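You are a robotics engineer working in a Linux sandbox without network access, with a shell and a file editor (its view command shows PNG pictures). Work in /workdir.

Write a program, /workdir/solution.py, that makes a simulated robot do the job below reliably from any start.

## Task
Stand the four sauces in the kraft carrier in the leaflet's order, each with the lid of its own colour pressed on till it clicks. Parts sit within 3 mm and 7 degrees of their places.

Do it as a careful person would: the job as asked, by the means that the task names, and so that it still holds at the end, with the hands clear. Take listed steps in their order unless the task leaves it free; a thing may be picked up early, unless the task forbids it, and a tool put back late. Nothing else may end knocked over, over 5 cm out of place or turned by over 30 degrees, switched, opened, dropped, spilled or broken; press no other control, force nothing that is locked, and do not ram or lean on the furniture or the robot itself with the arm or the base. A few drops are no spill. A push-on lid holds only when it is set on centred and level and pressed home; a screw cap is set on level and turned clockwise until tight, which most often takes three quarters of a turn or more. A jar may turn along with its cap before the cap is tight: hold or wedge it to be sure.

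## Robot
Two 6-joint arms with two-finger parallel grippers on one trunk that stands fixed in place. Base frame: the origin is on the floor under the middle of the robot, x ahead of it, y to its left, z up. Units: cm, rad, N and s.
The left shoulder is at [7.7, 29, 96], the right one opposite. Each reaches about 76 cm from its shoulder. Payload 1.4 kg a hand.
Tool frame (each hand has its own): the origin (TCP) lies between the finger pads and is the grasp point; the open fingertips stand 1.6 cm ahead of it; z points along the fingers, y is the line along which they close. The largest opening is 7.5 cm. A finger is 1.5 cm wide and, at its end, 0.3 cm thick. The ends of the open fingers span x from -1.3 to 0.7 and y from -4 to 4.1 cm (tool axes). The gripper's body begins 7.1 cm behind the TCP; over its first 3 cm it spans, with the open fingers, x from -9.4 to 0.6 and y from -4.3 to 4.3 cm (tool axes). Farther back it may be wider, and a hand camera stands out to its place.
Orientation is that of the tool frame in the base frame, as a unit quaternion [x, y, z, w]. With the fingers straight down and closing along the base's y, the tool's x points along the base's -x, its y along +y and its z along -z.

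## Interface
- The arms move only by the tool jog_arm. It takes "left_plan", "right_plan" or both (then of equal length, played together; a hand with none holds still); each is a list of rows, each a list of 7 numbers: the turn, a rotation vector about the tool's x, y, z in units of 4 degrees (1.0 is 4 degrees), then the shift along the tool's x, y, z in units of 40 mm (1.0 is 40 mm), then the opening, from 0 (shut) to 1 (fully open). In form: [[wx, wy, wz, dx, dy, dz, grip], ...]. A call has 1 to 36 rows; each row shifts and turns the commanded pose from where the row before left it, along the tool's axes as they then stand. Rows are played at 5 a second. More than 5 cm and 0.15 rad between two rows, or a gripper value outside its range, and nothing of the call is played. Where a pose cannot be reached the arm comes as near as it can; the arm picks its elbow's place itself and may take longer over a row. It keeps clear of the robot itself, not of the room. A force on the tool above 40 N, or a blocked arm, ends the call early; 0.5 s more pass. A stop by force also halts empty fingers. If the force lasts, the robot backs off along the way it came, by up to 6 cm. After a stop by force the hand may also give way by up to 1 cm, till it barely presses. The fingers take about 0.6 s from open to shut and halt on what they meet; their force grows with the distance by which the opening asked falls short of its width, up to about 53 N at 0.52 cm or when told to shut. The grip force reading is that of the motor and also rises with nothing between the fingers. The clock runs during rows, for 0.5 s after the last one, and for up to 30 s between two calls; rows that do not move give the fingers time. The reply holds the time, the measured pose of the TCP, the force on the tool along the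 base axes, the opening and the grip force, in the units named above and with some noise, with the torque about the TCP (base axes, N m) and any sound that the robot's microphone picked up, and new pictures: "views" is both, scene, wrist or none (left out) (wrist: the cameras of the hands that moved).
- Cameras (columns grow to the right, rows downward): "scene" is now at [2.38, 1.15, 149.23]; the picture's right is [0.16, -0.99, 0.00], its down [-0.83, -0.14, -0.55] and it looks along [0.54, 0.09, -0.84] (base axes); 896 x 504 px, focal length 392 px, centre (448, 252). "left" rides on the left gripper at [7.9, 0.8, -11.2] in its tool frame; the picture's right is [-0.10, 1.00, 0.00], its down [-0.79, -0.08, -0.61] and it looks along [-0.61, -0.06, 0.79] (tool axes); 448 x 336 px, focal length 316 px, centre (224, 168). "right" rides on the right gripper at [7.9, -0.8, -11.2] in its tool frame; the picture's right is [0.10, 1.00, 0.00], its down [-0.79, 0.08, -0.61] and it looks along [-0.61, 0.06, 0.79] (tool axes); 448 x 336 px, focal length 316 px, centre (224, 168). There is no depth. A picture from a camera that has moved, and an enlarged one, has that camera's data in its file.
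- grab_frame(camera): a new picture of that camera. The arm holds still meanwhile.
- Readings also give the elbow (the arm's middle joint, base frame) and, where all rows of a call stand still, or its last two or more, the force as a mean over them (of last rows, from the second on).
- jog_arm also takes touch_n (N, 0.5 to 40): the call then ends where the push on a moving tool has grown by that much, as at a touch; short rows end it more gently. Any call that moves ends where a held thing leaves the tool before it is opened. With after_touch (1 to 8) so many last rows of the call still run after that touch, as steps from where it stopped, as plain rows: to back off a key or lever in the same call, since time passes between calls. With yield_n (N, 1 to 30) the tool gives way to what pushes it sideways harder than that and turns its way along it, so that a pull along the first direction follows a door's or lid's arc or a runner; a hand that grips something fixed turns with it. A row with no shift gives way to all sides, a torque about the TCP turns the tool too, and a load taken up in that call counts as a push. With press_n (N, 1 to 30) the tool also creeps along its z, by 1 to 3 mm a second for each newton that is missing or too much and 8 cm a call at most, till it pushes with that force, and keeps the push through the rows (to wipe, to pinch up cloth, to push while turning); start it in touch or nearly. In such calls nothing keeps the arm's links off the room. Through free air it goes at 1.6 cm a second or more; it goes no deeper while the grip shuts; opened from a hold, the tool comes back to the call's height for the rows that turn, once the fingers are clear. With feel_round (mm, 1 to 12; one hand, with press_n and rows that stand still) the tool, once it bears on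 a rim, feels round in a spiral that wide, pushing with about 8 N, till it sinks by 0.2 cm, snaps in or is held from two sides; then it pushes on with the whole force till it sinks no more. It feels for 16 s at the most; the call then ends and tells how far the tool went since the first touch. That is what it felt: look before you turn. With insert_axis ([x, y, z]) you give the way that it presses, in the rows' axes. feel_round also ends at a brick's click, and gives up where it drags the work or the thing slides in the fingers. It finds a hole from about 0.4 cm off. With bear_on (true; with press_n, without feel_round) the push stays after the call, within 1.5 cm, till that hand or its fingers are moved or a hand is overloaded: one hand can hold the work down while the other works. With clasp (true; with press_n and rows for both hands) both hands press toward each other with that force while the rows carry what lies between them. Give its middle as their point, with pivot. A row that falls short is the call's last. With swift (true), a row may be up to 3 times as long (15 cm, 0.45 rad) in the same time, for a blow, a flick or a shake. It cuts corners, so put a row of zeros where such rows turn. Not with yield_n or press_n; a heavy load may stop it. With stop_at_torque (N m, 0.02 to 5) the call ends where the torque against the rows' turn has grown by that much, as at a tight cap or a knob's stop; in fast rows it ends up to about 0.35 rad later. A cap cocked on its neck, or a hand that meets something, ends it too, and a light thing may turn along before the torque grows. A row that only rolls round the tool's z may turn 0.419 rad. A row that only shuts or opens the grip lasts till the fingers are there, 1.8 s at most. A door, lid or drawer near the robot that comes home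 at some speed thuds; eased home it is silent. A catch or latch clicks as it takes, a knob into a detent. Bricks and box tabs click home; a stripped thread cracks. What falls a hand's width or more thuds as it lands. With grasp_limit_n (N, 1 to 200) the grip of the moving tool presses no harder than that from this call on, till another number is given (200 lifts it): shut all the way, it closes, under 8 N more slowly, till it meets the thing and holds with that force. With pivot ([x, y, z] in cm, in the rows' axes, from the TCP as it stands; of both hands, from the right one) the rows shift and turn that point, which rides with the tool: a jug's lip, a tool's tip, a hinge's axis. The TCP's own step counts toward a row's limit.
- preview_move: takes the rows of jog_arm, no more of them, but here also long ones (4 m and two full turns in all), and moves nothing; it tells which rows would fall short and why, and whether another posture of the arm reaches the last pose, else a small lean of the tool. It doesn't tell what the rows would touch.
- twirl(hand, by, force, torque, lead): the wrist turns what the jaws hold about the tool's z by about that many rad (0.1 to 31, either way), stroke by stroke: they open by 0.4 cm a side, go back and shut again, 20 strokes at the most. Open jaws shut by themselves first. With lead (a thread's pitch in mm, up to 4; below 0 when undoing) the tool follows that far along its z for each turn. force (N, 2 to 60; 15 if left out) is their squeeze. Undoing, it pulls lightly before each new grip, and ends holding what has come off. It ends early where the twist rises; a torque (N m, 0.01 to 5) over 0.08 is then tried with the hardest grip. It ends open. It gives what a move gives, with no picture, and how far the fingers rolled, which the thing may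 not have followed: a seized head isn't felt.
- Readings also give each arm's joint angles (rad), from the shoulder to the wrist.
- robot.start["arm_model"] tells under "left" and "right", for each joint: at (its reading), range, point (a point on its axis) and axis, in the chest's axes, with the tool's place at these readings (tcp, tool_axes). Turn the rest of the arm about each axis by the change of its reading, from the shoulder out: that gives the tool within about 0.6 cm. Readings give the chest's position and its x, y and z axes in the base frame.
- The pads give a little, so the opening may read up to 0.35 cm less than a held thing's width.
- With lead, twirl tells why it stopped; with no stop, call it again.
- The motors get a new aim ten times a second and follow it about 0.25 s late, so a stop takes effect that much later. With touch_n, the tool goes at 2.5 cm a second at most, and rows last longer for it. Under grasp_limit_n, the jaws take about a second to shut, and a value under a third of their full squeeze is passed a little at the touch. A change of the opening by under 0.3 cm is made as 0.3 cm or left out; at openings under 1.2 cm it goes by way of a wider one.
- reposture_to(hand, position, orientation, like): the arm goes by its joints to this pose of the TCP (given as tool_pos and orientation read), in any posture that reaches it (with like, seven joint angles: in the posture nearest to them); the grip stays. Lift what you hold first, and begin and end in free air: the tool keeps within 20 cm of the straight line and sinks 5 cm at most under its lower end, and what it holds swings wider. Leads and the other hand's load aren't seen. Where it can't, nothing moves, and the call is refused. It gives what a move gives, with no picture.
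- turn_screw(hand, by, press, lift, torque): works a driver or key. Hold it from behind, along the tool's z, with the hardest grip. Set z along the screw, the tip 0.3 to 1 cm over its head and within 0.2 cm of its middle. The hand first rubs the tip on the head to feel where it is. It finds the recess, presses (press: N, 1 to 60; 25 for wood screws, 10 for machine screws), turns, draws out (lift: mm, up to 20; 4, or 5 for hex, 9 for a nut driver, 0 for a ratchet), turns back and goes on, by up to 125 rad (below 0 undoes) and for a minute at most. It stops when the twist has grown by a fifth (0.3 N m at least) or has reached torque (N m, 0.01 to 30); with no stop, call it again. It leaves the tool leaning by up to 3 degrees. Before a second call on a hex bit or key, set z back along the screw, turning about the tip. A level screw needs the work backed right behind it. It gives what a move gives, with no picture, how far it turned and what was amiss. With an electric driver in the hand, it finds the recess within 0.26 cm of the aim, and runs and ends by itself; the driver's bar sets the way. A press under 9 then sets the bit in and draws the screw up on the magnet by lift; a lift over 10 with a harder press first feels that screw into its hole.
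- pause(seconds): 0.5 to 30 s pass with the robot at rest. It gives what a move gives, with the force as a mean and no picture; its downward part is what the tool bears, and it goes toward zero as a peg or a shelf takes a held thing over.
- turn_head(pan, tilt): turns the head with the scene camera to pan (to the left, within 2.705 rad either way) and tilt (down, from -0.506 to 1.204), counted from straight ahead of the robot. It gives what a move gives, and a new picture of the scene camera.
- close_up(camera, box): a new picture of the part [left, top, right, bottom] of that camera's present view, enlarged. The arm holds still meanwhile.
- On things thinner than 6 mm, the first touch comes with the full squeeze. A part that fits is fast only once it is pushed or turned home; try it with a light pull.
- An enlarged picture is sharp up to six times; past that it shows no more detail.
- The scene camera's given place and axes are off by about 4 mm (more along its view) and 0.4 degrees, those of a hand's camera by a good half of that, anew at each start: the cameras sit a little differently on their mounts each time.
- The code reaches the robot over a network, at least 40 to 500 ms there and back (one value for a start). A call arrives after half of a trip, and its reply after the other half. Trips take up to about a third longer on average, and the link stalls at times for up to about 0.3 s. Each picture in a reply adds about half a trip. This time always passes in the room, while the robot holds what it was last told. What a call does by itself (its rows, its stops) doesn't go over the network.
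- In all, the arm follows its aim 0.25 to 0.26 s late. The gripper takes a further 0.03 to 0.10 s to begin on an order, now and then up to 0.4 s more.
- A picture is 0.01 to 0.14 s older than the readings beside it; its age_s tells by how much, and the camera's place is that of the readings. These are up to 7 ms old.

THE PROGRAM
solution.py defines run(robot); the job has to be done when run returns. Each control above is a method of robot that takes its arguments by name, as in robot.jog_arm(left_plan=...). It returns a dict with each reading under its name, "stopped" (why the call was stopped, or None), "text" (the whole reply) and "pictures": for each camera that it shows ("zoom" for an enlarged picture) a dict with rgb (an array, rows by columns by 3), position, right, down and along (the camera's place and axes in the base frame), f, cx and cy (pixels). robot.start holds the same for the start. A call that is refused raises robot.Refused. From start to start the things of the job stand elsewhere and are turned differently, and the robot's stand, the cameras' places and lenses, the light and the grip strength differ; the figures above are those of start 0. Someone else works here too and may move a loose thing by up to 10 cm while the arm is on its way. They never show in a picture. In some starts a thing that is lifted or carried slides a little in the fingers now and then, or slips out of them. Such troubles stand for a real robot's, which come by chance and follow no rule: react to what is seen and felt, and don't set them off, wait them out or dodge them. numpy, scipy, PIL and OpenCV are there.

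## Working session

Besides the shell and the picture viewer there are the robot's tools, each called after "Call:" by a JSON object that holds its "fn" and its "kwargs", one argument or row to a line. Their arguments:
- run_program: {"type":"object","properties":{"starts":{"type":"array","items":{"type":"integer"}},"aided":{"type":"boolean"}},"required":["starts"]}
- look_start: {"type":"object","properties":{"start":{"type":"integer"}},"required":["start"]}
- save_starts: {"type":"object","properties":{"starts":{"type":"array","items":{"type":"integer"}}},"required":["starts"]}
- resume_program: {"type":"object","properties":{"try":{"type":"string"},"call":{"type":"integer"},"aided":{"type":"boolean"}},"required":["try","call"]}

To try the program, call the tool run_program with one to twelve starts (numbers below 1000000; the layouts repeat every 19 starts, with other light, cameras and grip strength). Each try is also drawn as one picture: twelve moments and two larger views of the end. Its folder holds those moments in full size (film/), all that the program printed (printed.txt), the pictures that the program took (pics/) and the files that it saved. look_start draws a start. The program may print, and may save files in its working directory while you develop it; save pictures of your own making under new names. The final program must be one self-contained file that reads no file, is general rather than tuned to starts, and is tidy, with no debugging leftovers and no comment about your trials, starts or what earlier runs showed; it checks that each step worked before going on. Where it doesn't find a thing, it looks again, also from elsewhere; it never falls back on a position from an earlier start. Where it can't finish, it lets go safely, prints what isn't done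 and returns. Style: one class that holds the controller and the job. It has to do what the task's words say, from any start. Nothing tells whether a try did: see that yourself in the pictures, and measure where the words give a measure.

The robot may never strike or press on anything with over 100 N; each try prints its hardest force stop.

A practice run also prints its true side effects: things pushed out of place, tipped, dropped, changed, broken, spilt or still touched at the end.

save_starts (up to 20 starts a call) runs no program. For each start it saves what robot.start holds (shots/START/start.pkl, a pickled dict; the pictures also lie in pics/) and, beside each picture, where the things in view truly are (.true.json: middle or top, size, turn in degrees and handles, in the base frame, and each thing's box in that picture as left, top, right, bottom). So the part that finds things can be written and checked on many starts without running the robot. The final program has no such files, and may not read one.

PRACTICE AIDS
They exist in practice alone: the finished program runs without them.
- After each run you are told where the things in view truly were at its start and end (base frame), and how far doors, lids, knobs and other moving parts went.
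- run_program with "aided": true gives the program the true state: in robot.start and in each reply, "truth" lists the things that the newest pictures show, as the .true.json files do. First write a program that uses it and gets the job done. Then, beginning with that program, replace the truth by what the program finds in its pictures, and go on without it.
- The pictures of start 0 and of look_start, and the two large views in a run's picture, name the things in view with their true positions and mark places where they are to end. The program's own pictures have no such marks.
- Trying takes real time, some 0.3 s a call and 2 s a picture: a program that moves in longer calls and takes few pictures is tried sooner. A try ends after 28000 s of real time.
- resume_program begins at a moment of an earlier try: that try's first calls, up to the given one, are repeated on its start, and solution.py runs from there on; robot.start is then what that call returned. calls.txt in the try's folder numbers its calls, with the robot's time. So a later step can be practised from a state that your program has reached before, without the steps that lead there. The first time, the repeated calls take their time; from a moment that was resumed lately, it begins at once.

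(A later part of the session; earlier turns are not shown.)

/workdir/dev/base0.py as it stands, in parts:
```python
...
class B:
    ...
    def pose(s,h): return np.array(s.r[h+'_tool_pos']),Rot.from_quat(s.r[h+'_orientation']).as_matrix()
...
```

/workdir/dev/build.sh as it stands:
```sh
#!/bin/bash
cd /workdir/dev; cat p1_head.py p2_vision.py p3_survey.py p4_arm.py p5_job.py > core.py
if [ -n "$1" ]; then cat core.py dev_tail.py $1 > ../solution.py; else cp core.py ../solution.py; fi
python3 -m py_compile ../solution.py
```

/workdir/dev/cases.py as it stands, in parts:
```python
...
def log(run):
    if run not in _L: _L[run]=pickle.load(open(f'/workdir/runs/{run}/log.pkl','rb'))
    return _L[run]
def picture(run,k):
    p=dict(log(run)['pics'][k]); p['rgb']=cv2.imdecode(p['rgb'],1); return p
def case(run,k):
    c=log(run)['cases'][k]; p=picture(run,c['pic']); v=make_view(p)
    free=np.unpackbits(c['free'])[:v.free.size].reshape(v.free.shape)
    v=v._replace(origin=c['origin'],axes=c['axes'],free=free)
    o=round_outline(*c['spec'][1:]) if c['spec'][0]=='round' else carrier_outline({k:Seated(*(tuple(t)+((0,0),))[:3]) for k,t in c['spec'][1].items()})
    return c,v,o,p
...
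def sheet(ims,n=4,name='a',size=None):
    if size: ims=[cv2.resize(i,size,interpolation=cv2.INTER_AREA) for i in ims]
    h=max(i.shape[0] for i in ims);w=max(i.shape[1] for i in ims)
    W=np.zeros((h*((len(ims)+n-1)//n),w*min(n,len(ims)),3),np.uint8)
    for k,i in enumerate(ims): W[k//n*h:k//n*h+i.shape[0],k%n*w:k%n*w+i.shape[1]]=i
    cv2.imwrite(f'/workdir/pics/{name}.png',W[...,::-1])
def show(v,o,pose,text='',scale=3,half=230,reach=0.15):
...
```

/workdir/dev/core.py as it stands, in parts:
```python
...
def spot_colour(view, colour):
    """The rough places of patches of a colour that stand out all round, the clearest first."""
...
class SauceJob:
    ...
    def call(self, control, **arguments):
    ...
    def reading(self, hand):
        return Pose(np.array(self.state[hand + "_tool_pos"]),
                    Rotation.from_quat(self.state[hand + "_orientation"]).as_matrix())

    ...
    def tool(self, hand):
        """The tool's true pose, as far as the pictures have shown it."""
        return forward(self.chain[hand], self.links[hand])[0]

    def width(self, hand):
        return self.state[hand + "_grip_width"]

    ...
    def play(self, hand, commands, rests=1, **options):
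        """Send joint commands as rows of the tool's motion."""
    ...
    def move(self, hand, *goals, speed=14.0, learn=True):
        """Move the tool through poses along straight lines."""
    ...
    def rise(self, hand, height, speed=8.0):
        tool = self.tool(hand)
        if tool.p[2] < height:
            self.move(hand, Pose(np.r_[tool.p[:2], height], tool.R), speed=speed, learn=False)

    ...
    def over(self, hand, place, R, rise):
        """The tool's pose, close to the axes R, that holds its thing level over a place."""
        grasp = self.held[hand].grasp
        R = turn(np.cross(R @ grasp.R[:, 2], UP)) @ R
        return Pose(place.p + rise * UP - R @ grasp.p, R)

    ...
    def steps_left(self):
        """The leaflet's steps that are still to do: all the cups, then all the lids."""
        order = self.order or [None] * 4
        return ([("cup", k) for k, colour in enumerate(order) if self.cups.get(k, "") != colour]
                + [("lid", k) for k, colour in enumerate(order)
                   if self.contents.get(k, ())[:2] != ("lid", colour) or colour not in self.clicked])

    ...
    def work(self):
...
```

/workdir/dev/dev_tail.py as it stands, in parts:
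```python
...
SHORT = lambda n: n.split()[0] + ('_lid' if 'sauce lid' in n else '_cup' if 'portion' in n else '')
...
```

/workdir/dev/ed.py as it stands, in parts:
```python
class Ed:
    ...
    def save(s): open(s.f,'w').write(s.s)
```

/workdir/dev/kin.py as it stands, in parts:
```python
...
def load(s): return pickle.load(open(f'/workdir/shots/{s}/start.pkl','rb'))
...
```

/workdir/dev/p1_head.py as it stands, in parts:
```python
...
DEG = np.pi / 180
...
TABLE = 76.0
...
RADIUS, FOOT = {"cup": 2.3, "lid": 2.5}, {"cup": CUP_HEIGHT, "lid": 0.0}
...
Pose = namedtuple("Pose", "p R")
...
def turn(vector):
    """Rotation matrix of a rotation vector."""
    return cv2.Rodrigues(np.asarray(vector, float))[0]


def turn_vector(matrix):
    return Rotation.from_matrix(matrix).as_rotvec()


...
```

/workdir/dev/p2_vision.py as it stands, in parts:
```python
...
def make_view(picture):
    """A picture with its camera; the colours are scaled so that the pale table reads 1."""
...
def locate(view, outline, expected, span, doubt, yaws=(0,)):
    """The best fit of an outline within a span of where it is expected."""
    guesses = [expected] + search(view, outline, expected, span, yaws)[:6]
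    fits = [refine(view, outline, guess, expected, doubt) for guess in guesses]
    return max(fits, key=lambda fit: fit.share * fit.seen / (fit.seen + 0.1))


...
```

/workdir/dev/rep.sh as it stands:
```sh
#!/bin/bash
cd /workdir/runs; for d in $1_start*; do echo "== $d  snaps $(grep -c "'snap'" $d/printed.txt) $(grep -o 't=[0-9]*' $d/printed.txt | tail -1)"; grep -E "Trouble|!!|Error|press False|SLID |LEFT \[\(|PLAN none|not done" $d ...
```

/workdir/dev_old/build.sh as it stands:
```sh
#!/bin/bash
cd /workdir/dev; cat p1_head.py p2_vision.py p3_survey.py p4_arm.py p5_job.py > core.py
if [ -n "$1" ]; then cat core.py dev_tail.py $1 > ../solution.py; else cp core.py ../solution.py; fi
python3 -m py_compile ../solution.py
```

```bash
cd /workdir/dev; cat > t37.py <<'EOF'
from cases import *
ims=[]
for run,k0 in (('015_start21',43),('014_start18',46),('015_start27',43)):
    C=log(run)['cases']; n=0
    for k in range(k0,len(C)):
        if C[k]['who']=='sight_held' and n<4:
            c,v,o,p=case(run,k); n+=1; e=Pose(*c['fit'][0]); f=locate(v,o,e,0.8,(0.5,0.5,3*DEG,0.001))
            print(run,k,(e.p-v.origin)@v.axes,c['fit'][1],(f.pose.p-v.origin)@v.axes,f.share)
            ims.append(show(v,o,f.pose,'%d %.2f'%(k,f.share),3*316/v.f,190))
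sheet(ims,4)
EOF
python3 t37.py
```

```text
015_start21 43 [-0.04 -0.51 14.36] 0.9166666666666666 [-0.04 -0.51 14.4 ] 0.9583333333333334
015_start21 45 [-0.06 -0.52 14.44] 0.8611111111111112 [-0.06 -0.52 14.49] 0.8194444444444444
015_start21 50 [-0.05 -0.51 14.45] 0.7777777777777778 [-0.05 -0.52 14.48] 0.8472222222222222
015_start21 52 [-0.03 -0.51 14.44] 0.5277777777777778 [ 0.11 -0.43 13.39] 0.5694444444444444
014_start18 46 [-0.03 -0.4  14.35] 0.9166666666666666 [-0.04 -0.4  14.38] 0.9722222222222222
014_start18 48 [-0.03 -0.47 14.49] 0.8055555555555556 [-0.02 -0.47 14.6 ] 0.7916666666666666
014_start18 53 [-0.01 -0.46 14.48] 0.8055555555555556 [-0.01 -0.46 14.47] 0.8055555555555556
014_start18 55 [-0.01 -0.46 14.48] 0.6111111111111112 [ 0.14 -0.46 13.49] 0.625
015_start27 43 [ 0.02 -0.38 14.36] 0.4305555555555556 [ 0.03 -0.36 14.34] 0.5416666666666666
015_start27 45 [ 0.05 -0.38 14.46] 0.9166666666666666 [ 0.05 -0.39 14.58] 0.8888888888888888
015_start27 50 [ 0.03 -0.38 14.51] 0.9444444444444444 [ 0.03 -0.38 14.55] 0.9583333333333334
015_start27 52 [ 0.03 -0.37 14.52] 0.9305555555555556 [ 0.03 -0.37 14.54] 0.9583333333333334
```

View /workdir/pics/a.png

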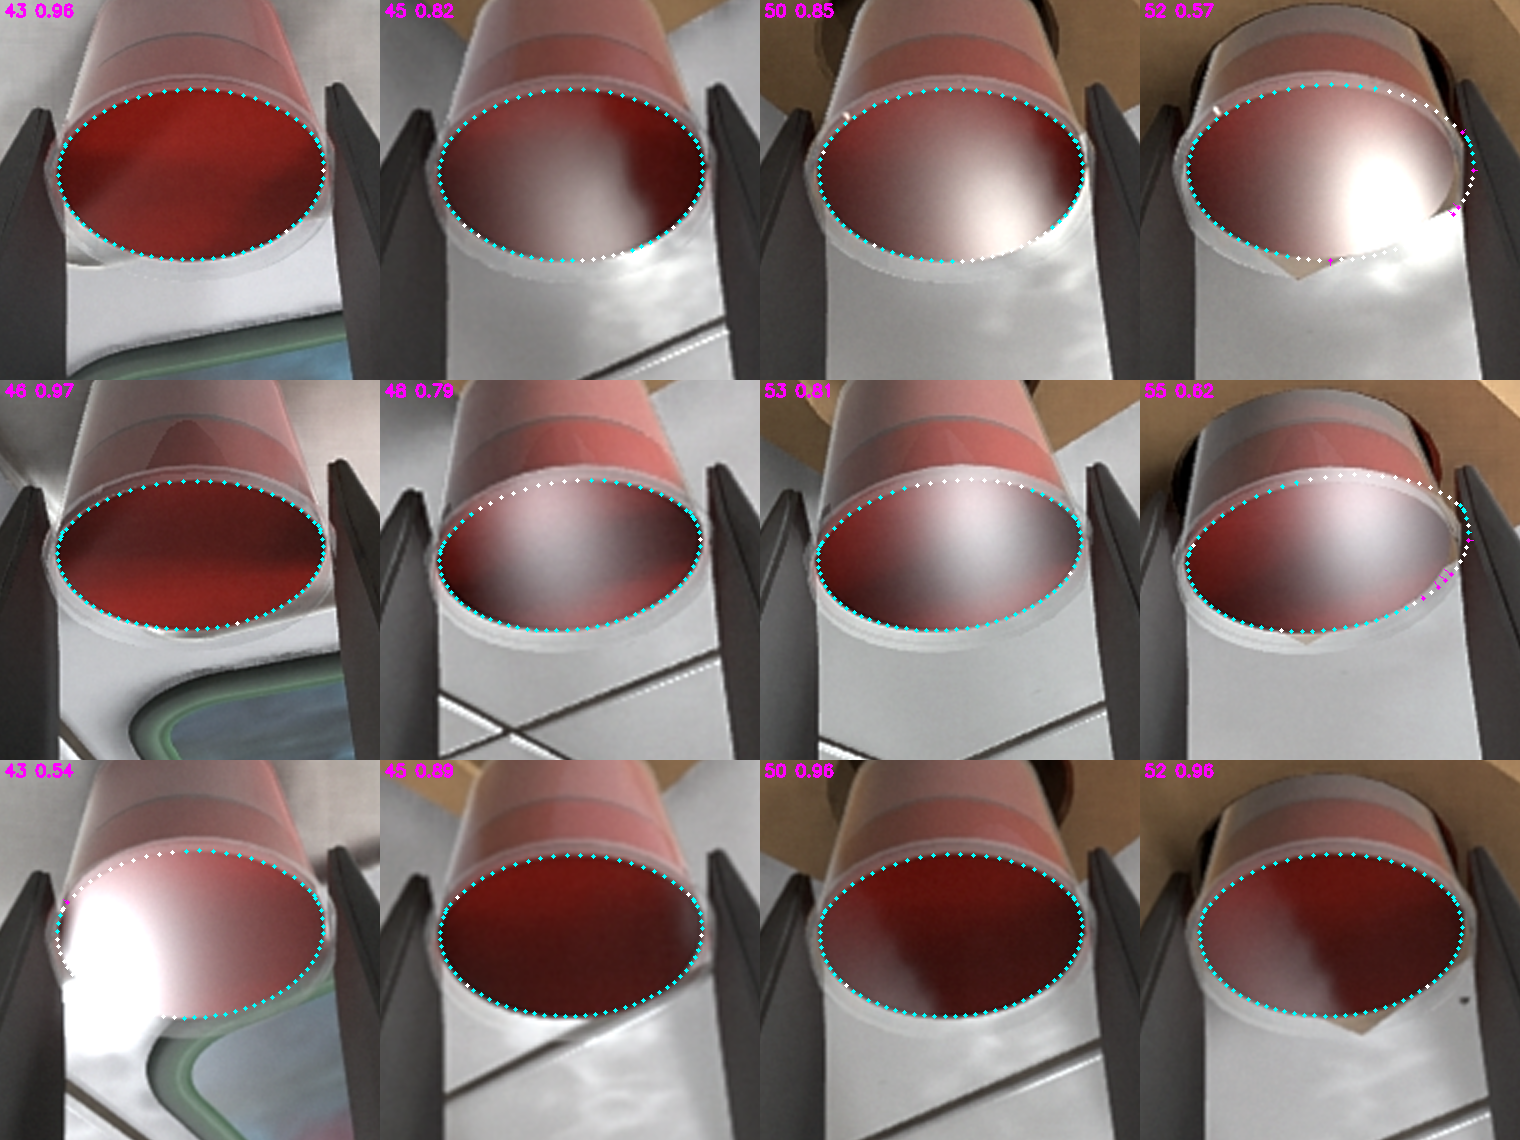

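```bash
cd /workdir/dev; cat > t38.py <<'EOF'
from cases import *
import sys
for d in sorted(sum((glob.glob(f'/workdir/runs/{a}_start*') for a in sys.argv[1:]),[])):
    run=d.split('/')[-1]; C=pickle.load(open(d+'/log.pkl','rb'))['cases']; groups=[]; prev=None
    for k,c in enumerate(C):
        if c['who']=='sight_thing': prev=None
        if c['who']=='sight_held':
            if prev is None: groups.append([]); prev=1
            groups[-1].append(k)
    out=[]
    for g in groups:
        if len(g)<3: continue
        P=np.array([(C[k]['fit'][0][0]-C[k]['origin'])@C[k]['axes'] for k in g[1:]]); N=np.array([C[k]['fit'][0][1][:,2]@C[k]['axes'] for k in g[1:]])
        out.append('%s%.1f/%.0f'%(C[g[0]]['spec'][1].split()[-1][0],np.linalg.norm((P-P[0])[:,:2],axis=1).max()*10,np.linalg.norm(N-N[0],axis=1).max()/DEG))
    print(run,' '.join(out))
EOF
python3 t38.py 012 013 014 015
```

```text
012_start2 
012_start3 
012_start4 
012_start5 
012_start8 
012_start9 
013_start10 c0.2/1 c0.4/1 c0.0/0 c0.0/0 l0.1/1 l0.5/1 l0.1/1 l0.2/0
013_start11 c0.1/1 c0.1/0 c0.2/0 c0.1/0 l0.1/0 l0.2/1 l0.0/1 l0.1/0
013_start12 c0.1/0 c0.1/0 c0.1/0 c0.2/0 l0.1/1 l0.1/1 l0.1/1 l0.1/1
013_start5 c0.0/1 c0.0/0 c0.1/0 c0.1/1 l0.4/1 l0.2/0 l0.1/1 l0.3/1
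013_start6 c0.1/0 c0.1/0 c0.1/0
014_start14 c0.1/0 c0.1/1 c0.1/1 c0.1/0 l0.1/1 l0.4/1 l0.1/1 l0.2/1
014_start15 c0.1/0 c0.2/1 c0.1/1 c0.1/1 l0.1/0 l0.4/1 l0.1/1 l0.4/3
014_start16 c0.1/0 c0.1/0 c0.1/0 c0.0/0 l0.3/1 l0.5/2 l0.4/1 l0.1/0
014_start17 c0.1/0 c0.1/0 c0.1/0 c0.1/0 l0.3/0 l0.3/1 l0.2/1 l0.2/1
014_start18 c0.3/1 c0.1/0 c0.1/1 c0.1/0 l0.1/1 l0.3/2 l0.2/1 l0.2/1
014_start6 c0.1/0 c0.1/0 c0.1/0 c0.1/0 l0.2/1 l0.1/1 l0.1/0 l0.1/1
015_start19 c0.1/1 c0.1/0 c0.1/1 c0.0/0 l0.3/0 l0.1/0 l0.2/0 l0.2/1
015_start20 c0.2/0 c0.2/1 c0.2/1 c0.1/1 l0.3/1 l0.2/1 l0.2/1 l0.2/1
015_start21 c0.3/0 c0.1/0 c0.1/1 c0.1/0 l0.1/0 l0.3/2 l0.2/0 l0.4/1
015_start22 c0.7/1 c0.0/0 c0.1/0 c0.0/0 l0.1/0 l0.2/1 l0.1/0 l0.1/0
015_start23 c0.2/1 c0.1/1 c0.1/0 c0.1/0 l0.1/0 l0.3/1 l0.2/1 l0.2/1
015_start24 c0.2/1 c0.1/0 c0.1/1 c0.0/0 l0.1/1 l0.1/1 l0.1/0 l0.0/0
015_start25 c0.2/0 c0.1/1 c0.1/1 c0.1/0 l0.3/1 l0.6/2 l0.4/2 l0.2/1
015_start26 c0.1/0 c0.1/0 c0.1/0 c0.1/0 l0.1/0 l0.5/2 l0.3/1 l0.2/1
015_start27 c0.2/1 c0.2/1 c0.1/1 c0.1/0 l0.1/0 l0.3/1 l0.2/0 l0.2/1
015_start33 c0.1/2 c0.1/1 c0.1/1 c0.1/1 l0.1/0 l0.4/1 l0.1/0 l0.2/1
```

```bash
cd /workdir/dev; cat > e7.py <<'EOF'
VERBOSE = False
class Slip(Dev):
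    """Lets things fall at chosen parts of a carry."""
    def __init__(self, robot):
        super().__init__(robot); self.carries = {'cup': 0, 'lid': 0}
        v = int(abs(robot.start['left_tool_pos'][0] * 100 + robot.start['right_tool_pos'][1] * 100)); self.rng = np.random.default_rng(v)
        self.when = {'cup': {int(self.rng.integers(1, 5))}, 'lid': {1, 3, 5}}
    def carry(self, hand, place, R, least_rise):
        load = self.held[hand]; self.carries[load.kind] += 1
        if self.carries[load.kind] not in self.when[load.kind] or least_rise == 0: return super().carry(hand, place, R, least_rise)
        part = self.rng.choice([0, 0.15, 0.35, 0.6, 0.85, 1.0])
        height = TABLE + FOOT[load.kind] + 5.5
        self.rise(hand, height - (self.tool(hand).R @ load.grasp.p)[2])
        a, b = self.tool(hand), self.over(hand, place, R, max(height - place.p[2], least_rise))
        if part: self.move(hand, Pose(a.p + part * (b.p - a.p), turn(part * turn_vector(b.R @ a.R.T)) @ a.R))
        self.opening[hand] = self.width(hand) + 0.8; self.play(hand, [], rests=3)
        self.opening[hand] = 0; self.play(hand, [], rests=4)
        self.call('grab_frame', camera=hand)
        print('SLIP', load.kind, load.colour, part, self.tool(hand).p, [(t['centre'], t['tilt']) for n, t in self.T.items() if SHORT(n) == load.colour + '_' + load.kind])
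        self.aim[hand] = self.reading(hand); self.aim_lost.add(hand)
        raise RuntimeError('slip')
def run(robot):
    j = Slip(robot)
    try: j.work()
    except Exception: traceback.print_exc(file=sys.stdout)
    print('LEFT', j.steps_left())
    j.save()
    print((' ' * 99 + '\n') * 40)
EOF
./build.sh e7.py; sed -i 's/"Trouble|/"SLIP|Trouble|/' rep.sh
```

```text
(no output)
```

Call:
{"fn": "run_program", "kwargs": {
  "starts": [19,20,21,26,27,33],
  "aided": true
}}

```text
start 19: the program ran to its end; ended at 514 s after 324 calls; force stops 0; side effects: none; picture: runs/016_start19/film.png
truly, at the start (base frame, cm): kraft cup carrier middle [57.5, -0.3, 77.0], turned -92.0 degrees; red chilli sauce portion middle [53.4, 24.5, 78.1], turned -90.0 degrees; yellow mustard sauce portion middle [45.4, 24.5, 78.1], turned -90.0 degrees; green herb sauce portion middle [53.5, 32.5, 78.1], turned -90.0 degrees; black soy sauce portion middle [45.5, 32.5, 78.1], turned -90.0 degrees; red sauce lid middle [60.2, -23.0, 76.9], turned -101.0 degrees; yellow sauce lid middle [50.8, -29.3, 76.9], turned -101.0 degrees; green sauce lid middle [58.6, -30.9, 76.9], turned -101.0 degrees; black sauce lid middle [52.3, -21.5, 76.9], turned -101.0 degrees; white cup tray middle [49.5, 28.5, 76.4], turned -90.0 degrees; grey lid tray middle [55.5, -26.2, 76.4], turned -101.0 degrees
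truly, at the end (base frame, cm): kraft cup carrier middle [38.8, 0.1, 77.0], turned -92.0 degrees; red chilli sauce portion middle [39.1, 9.5, 78.0], turned -112.0 degrees; yellow mustard sauce portion middle [39.0, 3.2, 78.0], turned -132.0 degrees; green herb sauce portion middle [38.7, -3.1, 78.0], turned -151.0 degrees; black soy sauce portion middle [38.4, -9.3, 78.0], turned -144.0 degrees; red sauce lid middle [39.1, 9.5, 79.4], turned -59.0 degrees; yellow sauce lid middle [39.0, 3.2, 79.4], turned -3.0 degrees; green sauce lid middle [38.7, -3.1, 79.4], turned -15.0 degrees; black sauce lid middle [38.4, -9.3, 79.4], turned -52.0 degrees; scalloped lunch box right front flap middle [37.2, -58.7, 89.9], turned to 82.6 degrees (shut 0.0, open 90.0); scalloped lunch box front wall middle [46.3, -55.2, 91.3], turned to 71.9 degrees (shut 0.0, open 90.0); scalloped lunch box right wall middle [36.5, -62.9, 84.5], turned to 69.4 degrees (shut 0.0, open 90.0); scalloped lunch box middle [46.5, -60.3, 82.0], turned -178.0 degrees; scalloped lunch box left front flap middle [55.7, -57.9, 90.0], turned to 82.5 degrees (shut 0.0, open 90.0); white cup tray middle [49.5, 28.5, 76.4], turned -90.0 degrees; scalloped lunch box left wall middle [56.8, -62.1, 84.5], turned to 69.0 degrees (shut 0.0, open 90.0)
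truly, parts that move: scalloped lunch box front wall turns from 0 (shut) to 90 (open) degrees: 71.9 at the start, 71.9 to 71.9 on the way, 71.9 at the end; scalloped lunch box left front flap turns from 0 (shut) to 90 (open) degrees: 82.5 at the start, 82.5 to 82.5 on the way, 82.5 at the end; scalloped lunch box left wall turns from 0 (shut) to 90 (open) degrees: 69 at the start, 69 to 69 on the way, 69 at the end; scalloped lunch box right wall turns from 0 (shut) to 90 (open) degrees: 69.4 at the start, 69.4 to 69.4 on the way, 69.4 at the end; box blank right back flap turns from 0 (shut) to 90 (open) degrees: 0 at the start, 0 to 0 on the way, 0 at the end; scalloped lunch box right front flap turns from 0 (shut) to 90 (open) degrees: 82.6 at the start, 82.6 to 82.6 on the way, 82.6 at the end; scalloped lunch box left back flap turns from 0 (shut) to 90 (open) degrees: 77.5 at the start, 77.5 to 77.5 on the way, 77.5 at the end

start 20: the program ran to its end; ended at 341 s after 198 calls; force stops 0; side effects: none; picture: runs/016_start20/film.png
truly, at the start (base frame, cm): kraft cup carrier middle [47.6, -1.0, 77.0], turned 29.0 degrees; red chilli sauce portion middle [45.1, 15.0, 78.1], turned -178.0 degrees; yellow mustard sauce portion middle [34.6, 17.9, 78.1], turned -90.0 degrees; green herb sauce portion middle [41.4, 22.0, 78.1], turned 132.0 degrees; black soy sauce portion middle [34.6, 25.9, 78.1], turned -90.0 degrees; red sauce lid middle [47.7, -26.8, 76.9], turned -91.0 degrees; yellow sauce lid middle [39.5, -34.7, 76.9], turned -91.0 degrees; green sauce lid middle [47.5, -34.8, 76.9], turned -91.0 degrees; black sauce lid middle [39.7, -26.7, 76.9], turned -91.0 degrees; white cup tray middle [38.6, 21.9, 76.4], turned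 -90.0 degrees; grey lid tray middle [43.6, -30.7, 76.4], turned -91.0 degrees
truly, at the end (base frame, cm): kraft cup carrier middle [39.5, -4.4, 77.0], turned 30.0 degrees; red chilli sauce portion middle [47.5, 0.2, 78.0], turned 169.0 degrees; yellow mustard sauce portion middle [42.2, -2.9, 78.0], turned -63.0 degrees; green herb sauce portion middle [36.8, -5.9, 78.0], turned 142.0 degrees; black soy sauce portion middle [31.5, -9.0, 78.0], turned 162.0 degrees; red sauce lid middle [46.9, -20.6, 77.0], turned -65.0 degrees; yellow sauce lid middle [39.6, -34.7, 76.9], turned -91.0 degrees; green sauce lid middle [47.6, -34.8, 76.9], turned -91.0 degrees; black sauce lid middle [39.8, -26.7, 76.9], turned -91.0 degrees; scalloped lunch box front wall middle [36.3, -60.2, 91.3], turned to 71.9 degrees (shut 0.0, open 90.0); scalloped lunch box right front flap middle [27.2, -63.7, 89.9], turned to 82.6 degrees (shut 0.0, open 90.0); scalloped lunch box right wall middle [26.5, -67.9, 84.5], turned to 69.4 degrees (shut 0.0, open 90.0); scalloped lunch box left front flap middle [45.6, -62.9, 90.0], turned to 82.5 degrees (shut 0.0, open 90.0); grey lid tray middle [43.7, -30.8, 76.4], turned -91.0 degrees; white cup tray middle [38.6, 21.9, 76.4], turned -90.0 degrees; scalloped lunch box left wall middle [46.8, -67.1, 84.5], turned to 69.0 degrees (shut 0.0, open 90.0)
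truly, parts that move: scalloped lunch box front wall turns from 0 (shut) to 90 (open) degrees: 71.9 at the start, 71.9 to 71.9 on the way, 71.9 at the end; scalloped lunch box right front flap turns from 0 (shut) to 90 (open) degrees: 82.6 at the start, 82.6 to 82.6 on the way, 82.6 at the end; scalloped lunch box right wall turns from 0 (shut) to 90 (open) degrees: 69.4 at the start, 69.4 to 69.4 on the way, 69.4 at the end; scalloped lunch box left front flap turns from 0 (shut) to 90 (open) degrees: 82.5 at the start, 82.5 to 82.5 on the way, 82.5 at the end; scalloped lunch box left wall turns from 0 (shut) to 90 (open) degrees: 69 at the start, 69 to 69 on the way, 69 at the end; scalloped lunch box back wall turns from 0 (shut) to 90 (open) degrees: 57.3 at the start, 57.3 to 57.3 on the way, 57.3 at the end

start 21: the program ran to its end; ended at 550 s after 339 calls; force stops 0; side effects: none; picture: runs/016_start21/film.png
truly, at the start (base frame, cm): kraft cup carrier middle [44.8, 3.2, 77.0], turned -3.0 degrees; red chilli sauce portion middle [41.3, 24.2, 78.1], turned -85.0 degrees; yellow mustard sauce portion middle [33.4, 23.4, 78.1], turned -85.0 degrees; green herb sauce portion middle [40.6, 32.1, 78.1], turned -85.0 degrees; black soy sauce portion middle [32.6, 31.4, 78.1], turned -85.0 degrees; red sauce lid middle [48.9, -23.5, 76.9], turned -94.0 degrees; yellow sauce lid middle [40.4, -30.9, 76.9], turned -94.0 degrees; green sauce lid middle [48.3, -31.5, 76.9], turned -94.0 degrees; black sauce lid middle [41.0, -22.9, 76.9], turned -94.0 degrees; white cup tray middle [37.0, 27.8, 76.4], turned -85.0 degrees; grey lid tray middle [44.7, -27.2, 76.4], turned -94.0 degrees
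truly, at the end (base frame, cm): kraft cup carrier middle [38.9, 1.7, 77.0], turned -3.0 degrees; red chilli sauce portion middle [48.3, 1.2, 78.0], turned -112.0 degrees; yellow mustard sauce portion middle [42.0, 1.4, 78.0], turned -115.0 degrees; green herb sauce portion middle [35.9, 1.8, 78.0], turned -119.0 degrees; black soy sauce portion middle [29.7, 2.2, 78.0], turned -109.0 degrees; red sauce lid middle [48.3, 1.2, 79.4], turned -67.0 degrees; yellow sauce lid middle [42.0, 1.4, 79.4], turned -69.0 degrees; green sauce lid middle [35.9, 1.8, 79.4], turned -71.0 degrees; black sauce lid middle [29.7, 2.2, 79.4], turned -82.0 degrees; scalloped lunch box right front flap middle [27.2, -58.7, 89.9], turned to 82.6 degrees (shut 0.0, open 90.0); scalloped lunch box front wall middle [36.3, -55.2, 91.3], turned to 71.9 degrees (shut 0.0, open 90.0); scalloped lunch box right wall middle [26.5, -62.9, 84.5], turned to 69.4 degrees (shut 0.0, open 90.0); scalloped lunch box left front flap middle [45.6, -57.9, 90.0], turned to 82.5 degrees (shut 0.0, open 90.0); white cup tray middle [37.0, 27.8, 76.4], turned -85.0 degrees; scalloped lunch box left wall middle [46.8, -62.1, 84.5], turned to 69.0 degrees (shut 0.0, open 90.0); grey lid tray middle [44.9, -26.4, 76.4], turned -94.0 degrees
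truly, parts that move: scalloped lunch box right front flap turns from 0 (shut) to 90 (open) degrees: 82.6 at the start, 82.6 to 82.6 on the way, 82.6 at the end; scalloped lunch box front wall turns from 0 (shut) to 90 (open) degrees: 71.9 at the start, 71.9 to 71.9 on the way, 71.9 at the end; scalloped lunch box right wall turns from 0 (shut) to 90 (open) degrees: 69.4 at the start, 69.4 to 69.4 on the way, 69.4 at the end; scalloped lunch box left front flap turns from 0 (shut) to 90 (open) degrees: 82.5 at the start, 82.5 to 82.5 on the way, 82.5 at the end; scalloped lunch box left wall turns from 0 (shut) to 90 (open) degrees: 69 at the start, 69 to 69 on the way, 69 at the end

start 26: the program ran to its end; ended at 298 s after 189 calls; force stops 0; side effects: none; picture: runs/016_start26/film.png
truly, at the start (base frame, cm): kraft cup carrier middle [55.3, -2.3, 77.0], turned -16.0 degrees; red chilli sauce portion middle [47.2, 19.2, 78.1], turned -105.0 degrees; yellow mustard sauce portion middle [40.8, 19.0, 78.1], turned -90.0 degrees; green herb sauce portion middle [51.5, 28.9, 78.1], turned 83.0 degrees; black soy sauce portion middle [40.8, 27.0, 78.1], turned -90.0 degrees; red sauce lid middle [53.9, -28.2, 76.9], turned -95.0 degrees; yellow sauce lid middle [45.2, -35.5, 76.9], turned -95.0 degrees; green sauce lid middle [53.2, -36.1, 76.9], turned -95.0 degrees; black sauce lid middle [45.9, -27.5, 76.9], turned -95.0 degrees; scalloped lunch box right front flap middle [32.2, -63.7, 89.9], turned to 82.6 degrees (shut 0.0, open 90.0); scalloped lunch box front wall middle [41.3, -60.2, 91.3], turned to 71.9 degrees (shut 0.0, open 90.0); scalloped lunch box right wall middle [31.5, -67.9, 84.5], turned to 69.4 degrees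 (shut 0.0, open 90.0); scalloped lunch box left front flap middle [50.6, -62.9, 90.0], turned to 82.5 degrees (shut 0.0, open 90.0); white cup tray middle [44.8, 23.0, 76.4], turned -90.0 degrees; scalloped lunch box left wall middle [51.8, -67.1, 84.5], turned to 69.0 degrees (shut 0.0, open 90.0); grey lid tray middle [49.5, -31.8, 76.4], turned -95.0 degrees
truly, at the end (base frame, cm): kraft cup carrier middle [40.7, -4.8, 77.0], turned 44.0 degrees; red chilli sauce portion middle [47.5, 1.7, 78.0], turned -121.0 degrees; yellow mustard sauce portion middle [42.9, -2.6, 78.0], turned -174.0 degrees; green herb sauce portion middle [38.4, -6.9, 78.0], turned -10.0 degrees; black soy sauce portion middle [34.1, -11.2, 78.0], turned 175.0 degrees; red sauce lid middle [45.9, 0.9, 79.6], turned -65.0 degrees; yellow sauce lid middle [45.2, -35.5, 76.9], turned -95.0 degrees; green sauce lid middle [53.2, -36.1, 76.9], turned -95.0 degrees; black sauce lid middle [45.9, -27.5, 76.9], turned -95.0 degrees; scalloped lunch box right front flap middle [32.2, -63.7, 89.9], turned to 82.6 degrees (shut 0.0, open 90.0); scalloped lunch box front wall middle [41.3, -60.2, 91.3], turned to 71.9 degrees (shut 0.0, open 90.0); scalloped lunch box right wall middle [31.5, -67.9, 84.5], turned to 69.4 degrees (shut 0.0, open 90.0); scalloped lunch box left front flap middle [50.6, -62.9, 90.0], turned to 82.5 degrees (shut 0.0, open 90.0); grey lid tray middle [49.6, -31.8, 76.4], turned -95.0 degrees; white cup tray middle [44.8, 23.0, 76.4], turned -90.0 degrees; scalloped lunch box right back flap middle [32.6, -74.8, 79.4], turned to 77.7 degrees (shut 0.0, open 90.0)
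truly, parts that move: scalloped lunch box right front flap turns from 0 (shut) to 90 (open) degrees: 82.6 at the start, 82.6 to 82.6 on the way, 82.6 at the end; scalloped lunch box front wall turns from 0 (shut) to 90 (open) degrees: 71.9 at the start, 71.9 to 71.9 on the way, 71.9 at the end; scalloped lunch box right wall turns from 0 (shut) to 90 (open) degrees: 69.4 at the start, 69.4 to 69.4 on the way, 69.4 at the end; scalloped lunch box left front flap turns from 0 (shut) to 90 (open) degrees: 82.5 at the start, 82.5 to 82.5 on the way, 82.5 at the end; scalloped lunch box left wall turns from 0 (shut) to 90 (open) degrees: 69 at the start, 69 to 69 on the way, 69 at the end; box blank right back flap turns from 0 (shut) to 90 (open) degrees: 0 at the start, 0 to 0 on the way, 0 at the end; scalloped lunch box right back flap turns from 0 (shut) to 90 (open) degrees: 77.7 at the start, 77.7 to 77.7 on the way, 77.7 at the end

start 27: the program ran to its end; ended at 148 s after 102 calls; force stops 0; side effects: none; picture: runs/016_start27/film.png
truly, at the start (base frame, cm): kraft cup carrier middle [41.8, 1.2, 77.0], turned -167.0 degrees; red chilli sauce portion middle [40.5, 22.7, 78.1], turned 17.0 degrees; yellow mustard sauce portion middle [30.4, 21.7, 78.1], turned -94.0 degrees; green herb sauce portion middle [38.8, 29.2, 78.1], turned -94.0 degrees; black soy sauce portion middle [30.9, 29.7, 78.1], turned -94.0 degrees; red sauce lid middle [45.0, -23.2, 76.9], turned -100.0 degrees; yellow sauce lid middle [35.8, -29.7, 76.9], turned -100.0 degrees; green sauce lid middle [43.6, -31.1, 76.9], turned -100.0 degrees; black sauce lid middle [37.2, -21.8, 76.9], turned -100.0 degrees; white cup tray middle [34.6, 25.5, 76.4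], turned -94.0 degrees; grey lid tray middle [40.4, -26.4, 76.4], turned -100.0 degrees
truly, at the end (base frame, cm): kraft cup carrier middle [39.0, -0.2, 77.0], turned -168.0 degrees; red chilli sauce portion middle [48.2, 1.8, 78.0], turned 8.0 degrees; yellow mustard sauce portion middle [40.1, 8.0, 78.0], turned -99.0 degrees; green herb sauce portion middle [38.8, 29.2, 78.1], turned -94.0 degrees; black soy sauce portion middle [30.9, 29.7, 78.1], turned -94.0 degrees; red sauce lid middle [45.0, -23.2, 76.9], turned -100.0 degrees; yellow sauce lid middle [35.8, -29.7, 76.9], turned -100.0 degrees; green sauce lid middle [43.6, -31.1, 76.9], turned -100.0 degrees; black sauce lid middle [37.2, -21.8, 76.9], turned -100.0 degrees; scalloped lunch box front wall middle [31.3, -55.2, 91.3], turned to 71.9 degrees (shut 0.0, open 90.0); scalloped lunch box right front flap middle [22.2, -58.7, 89.9], turned to 82.6 degrees (shut 0.0, open 90.0); scalloped lunch box right wall middle [21.5, -62.9, 84.5], turned to 69.4 degrees (shut 0.0, open 90.0); scalloped lunch box left wall middle [41.8, -62.1, 84.5], turned to 69.0 degrees (shut 0.0, open 90.0); white cup tray middle [34.6, 25.5, 76.4], turned -94.0 degrees; grey lid tray middle [40.4, -26.4, 76.4], turned -100.0 degrees; scalloped lunch box back wall middle [31.9, -70.4, 77.0], turned to 57.3 degrees (shut 0.0, open 90.0)
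truly, parts that move: scalloped lunch box front wall turns from 0 (shut) to 90 (open) degrees: 71.9 at the start, 71.9 to 71.9 on the way, 71.9 at the end; scalloped lunch box right front flap turns from 0 (shut) to 90 (open) degrees: 82.6 at the start, 82.6 to 82.6 on the way, 82.6 at the end; scalloped lunch box right wall turns from 0 (shut) to 90 (open) degrees: 69.4 at the start, 69.4 to 69.4 on the way, 69.4 at the end; scalloped lunch box back wall turns from 0 (shut) to 90 (open) degrees: 57.3 at the start, 57.3 to 57.3 on the way, 57.3 at the end; scalloped lunch box left wall turns from 0 (shut) to 90 (open) degrees: 69 at the start, 69 to 69 on the way, 69 at the end

start 33: the program ran to its end; ended at 253 s after 137 calls; force stops 0; side effects: none; picture: runs/016_start33/film.png
truly, at the start (base frame, cm): kraft cup carrier middle [42.1, 2.8, 77.0], turned 23.0 degrees; red chilli sauce portion middle [42.8, 22.1, 78.1], turned 173.0 degrees; yellow mustard sauce portion middle [34.6, 20.8, 78.1], turned -96.0 degrees; green herb sauce portion middle [43.3, 28.0, 78.1], turned -96.0 degrees; black soy sauce portion middle [35.4, 28.8, 78.1], turned -96.0 degrees; red sauce lid middle [48.7, -25.3, 76.9], turned -92.0 degrees; yellow sauce lid middle [40.4, -33.0, 76.9], turned -92.0 degrees; green sauce lid middle [48.4, -33.3, 76.9], turned -92.0 degrees; black sauce lid middle [40.7, -25.0, 76.9], turned -92.0 degrees; grey lid tray middle [44.5, -29.2, 76.4], turned -92.0 degrees; white cup tray middle [39.0, 24.4, 76.4], turned -96.0 degrees
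truly, at the end (base frame, cm): kraft cup carrier middle [40.2, -1.8, 77.0], turned 23.0 degrees; red chilli sauce portion middle [48.7, 1.9, 78.0], turned -159.0 degrees; yellow mustard sauce portion middle [43.1, -0.5, 78.0], turned -87.0 degrees; green herb sauce portion middle [37.6, 6.4, 78.0], turned -150.0 degrees; black soy sauce portion middle [35.4, 28.8, 78.1], turned -96.0 degrees; red sauce lid middle [48.7, -25.3, 76.9], turned -92.0 degrees; yellow sauce lid middle [40.4, -33.0, 76.9], turned -92.0 degrees; green sauce lid middle [48.4, -33.3, 76.9], turned -92.0 degrees; black sauce lid middle [40.7, -25.0, 76.9], turned -92.0 degrees; scalloped lunch box front wall middle [36.3, -60.2, 91.3], turned to 71.9 degrees (shut 0.0, open 90.0); scalloped lunch box right front flap middle [27.2, -63.7, 89.9], turned to 82.6 degrees (shut 0.0, open 90.0); scalloped lunch box right wall middle [26.5, -67.9, 84.5], turned to 69.4 degrees (shut 0.0, open 90.0); white cup tray middle [39.0, 24.4, 76.4], turned -96.0 degrees; grey lid tray middle [44.5, -29.2, 76.4], turned -92.0 degrees; rubber stamp middle [60.5, -54.5, 79.9], turned -82.0 degrees
truly, parts that move: scalloped lunch box right front flap turns from 0 (shut) to 90 (open) degrees: 82.6 at the start, 82.6 to 82.6 on the way, 82.6 at the end; scalloped lunch box right wall turns from 0 (shut) to 90 (open) degrees: 69.4 at the start, 69.4 to 69.4 on the way, 69.4 at the end; scalloped lunch box front wall turns from 0 (shut) to 90 (open) degrees: 71.9 at the start, 71.9 to 71.9 on the way, 71.9 at the end; scalloped lunch box left wall turns from 0 (shut) to 90 (open) degrees: 69 at the start, 69 to 69 on the way, 69 at the end; box blank right back flap turns from 0 (shut) to 90 (open) degrees: 0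 at the start, 0 to 0 on the way, 0 at the end
```

```bash
cd /workdir/dev; ./rep.sh 016 200 | uniq -c | cut -c5-; grep -h "!!" ../runs/016_start*/printed.txt | grep -v snap | head
```

```text
  1 == 016_start19  snaps 4 t=513
  1 SLIP cup black 1.0 [38.19 -8.69 85.73] [([38.4, -9.3, 78.0], 0)]
  1 Trouble: slip
  1 SLIP lid red 0.0 [ 60.2  -22.75  83.05] [([59.3, -22.9, 76.9], 0)]
  1 Trouble: slip
  1 SLIP lid yellow 0.6 [43.94 -9.66 84.97] [([44.6, -10.5, 76.5], 0)]
  1 Trouble: slip
  2 Trouble: the yellow lid is not to be seen
  1 SLIP lid green 0.15 [ 56.09 -26.05  83.42] [([55.7, -26.3, 76.9], 0)]
  1 Trouble: slip
  1 == 016_start20  snaps 0 t=335
  1 Trouble: the carrier has been moved
  1 SLIP cup yellow 0.0 [34.52 17.63 85.71] [([34.8, 18.0, 78.1], 0)]
  1 Trouble: slip
  1 SLIP lid red 0.15 [ 48.01 -23.15  83.66] [([46.9, -20.6, 77.0], 13)]
  1 Trouble: slip
  5 Trouble: the red lid is not to be seen
  1 LEFT [('lid', 0), ('lid', 1), ('lid', 2), ('lid', 3)]
  1 red_lid TILT 13 [46.9, -20.6, 77.0]
  1 == 016_start21  snaps 4 t=549
  1 SLIP cup black 0.6 [30.54 13.79 85.55] [([31.2, 13.2, 77.7], 0)]
  1 Trouble: slip
  1 SLIP lid red 0.35 [ 48.69 -15.26  84.46] [([48.6, -15.0, 76.5], 0)]
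  1 Trouble: slip
  1 SLIP lid yellow 0.0 [ 40.58 -30.96  83.83] [([40.5, -30.7, 76.9], 0)]
  1 Trouble: slip
  1 SLIP lid green 0.6 [ 40.95 -11.67  85.01] [([40.1, -12.1, 76.5], 0)]
  1 Trouble: slip
  1 == 016_start26  snaps 0 t=292
  1 SLIP cup red 0.15 [45.72 16.51 84.29] [([45.6, 16.9, 78.1], 0)]
  1 Trouble: slip
  1 SLIP lid red 1.0 [46.75  1.39 86.04] [([45.9, 0.9, 79.6], 27)]
  1 Trouble: slip
  5 Trouble: the red lid is not to be seen
  1 LEFT [('lid', 0), ('lid', 1), ('lid', 2), ('lid', 3)]
  1 red_lid -1.60,0.49,z79.6 t27
  1 == 016_start27  snaps 0 t=143
  1 SLIP cup yellow 0.85 [39.21  4.07 85.36] [([40.1, 8.0, 78.0], 80)]
  1 Trouble: slip
  5 Trouble: the yellow cup is not to be seen
  1 LEFT [('cup', 1), ('cup', 2), ('cup', 3), ('lid', 0), ('lid', 1), ('lid', 2), ('lid', 3)]
  1 yellow_cup TILT 80 [40.1, 8.0, 78.0]
  1 == 016_start33  snaps 0 t=245
  1 Trouble: the carrier has been moved
  1    SLID [0.03 0.02 0.17] [ 6.34 -0.06 -1.71]
  1 SLIP cup green 0.85 [38.21  1.65 85.56] [([37.6, 6.4, 78.0], 80)]
  1 Trouble: slip
  5 Trouble: the green cup is not to be seen
  1 LEFT [('cup', 2), ('cup', 3), ('lid', 0), ('lid', 1), ('lid', 2), ('lid', 3)]
  1 green_cup TILT 80 [37.6, 6.4, 78.0]
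```

```bash
cd /workdir/dev; cat > t39.py <<'EOF'
from cases import *
def surveys(run):
    P=log(run)['pics']; return [k for k,p in enumerate(P) if p['control']=='turn_head']
ims=[]
for run,name,col in (('016_start19','yellow sauce lid','yellow'),('016_start20','red sauce lid','red'),('016_start26','red sauce lid','red')):
    P=log(run)['pics']; first=P[0]['T'].get(name); n=0
    for k in surveys(run):
        t=P[k]['T'][name]
        if t['centre'][2] in (76.9,79.4) : continue
        v=make_view(picture(run,k)); sp=spot_colour(v,col)
        print(run,k,t['centre'],t['tilt'],[tuple(s[:2]) for s in sp[:5]] and np.array(sp)[:5,:2].tolist())
        for j,c in enumerate(log(run)['cases']):
            if c['who']=='loose_thing' and k<c['pic']<k+6 and c['spec'][2]==col and P[c['pic']]['call']<P[k]['call']+6:
                print('    ',j,c['spec'],c['fit'][0][0],'%.2f %.2f'%c['fit'][1:])
                if c['spec'][1]=='lid' and n<2 and np.linalg.norm((c['fit'][0][0]-t['centre'])[:2])<3:
                    n+=1; c,w,o,p=case(run,j); ims.append(show(w,o,Pose(*c['fit'][0]),'%d %.2f'%(j,c['fit'][1]),3,190))
        if n>=2: break
sheet(ims,4)
EOF
python3 t39.py | head -50
```

```text
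016_start19 76 [44.6, -10.5, 76.5] 0 [[44.0, -10.0], [40.0, 3.5]]
     186 ('round', 'cup', 'yellow') [43.49 -9.47 79.84] 0.36 1.00
     187 ('round', 'lid', 'yellow') [ 44.63 -10.09  76.33] 0.47 1.00
016_start19 80 [44.6, -10.5, 76.5] 0 [[44.0, -10.0], [39.75, 3.5]]
     195 ('round', 'cup', 'yellow') [43.45 -9.71 79.83] 0.29 1.00
     196 ('round', 'lid', 'yellow') [ 44.6  -10.21  76.32] 0.42 1.00
016_start20 79 [46.9, -20.6, 77.0] 13 [[47.0, -20.5], [49.0, 0.0], [75.75, 4.5]]
     199 ('round', 'cup', 'red') [ 46.7  -20.61  79.82] 0.36 1.00
     200 ('round', 'lid', 'red') [ 47.82 -21.04  76.38] 0.27 1.00
016_start20 82 [46.9, -20.6, 77.0] 13 [[46.5, -20.75], [48.25, 0.0], [75.5, 4.5], [75.5, 20.75]]
     208 ('round', 'cup', 'red') [ 46.18 -20.9   79.82] 0.38 1.00
     209 ('round', 'lid', 'red') [ 47.15 -21.16  76.37] 0.29 1.00
016_start26 72 [45.9, 0.9, 79.6] 27 [[46.75, 1.0]]
016_start26 76 [45.9, 0.9, 79.6] 27 [[46.75, 1.25]]
016_start26 80 [45.9, 0.9, 79.6] 27 [[46.75, 1.0]]
016_start26 84 [45.9, 0.9, 79.6] 27 [[46.75, 1.0]]
016_start26 88 [45.9, 0.9, 79.6] 27 [[46.75, 1.0]]
```

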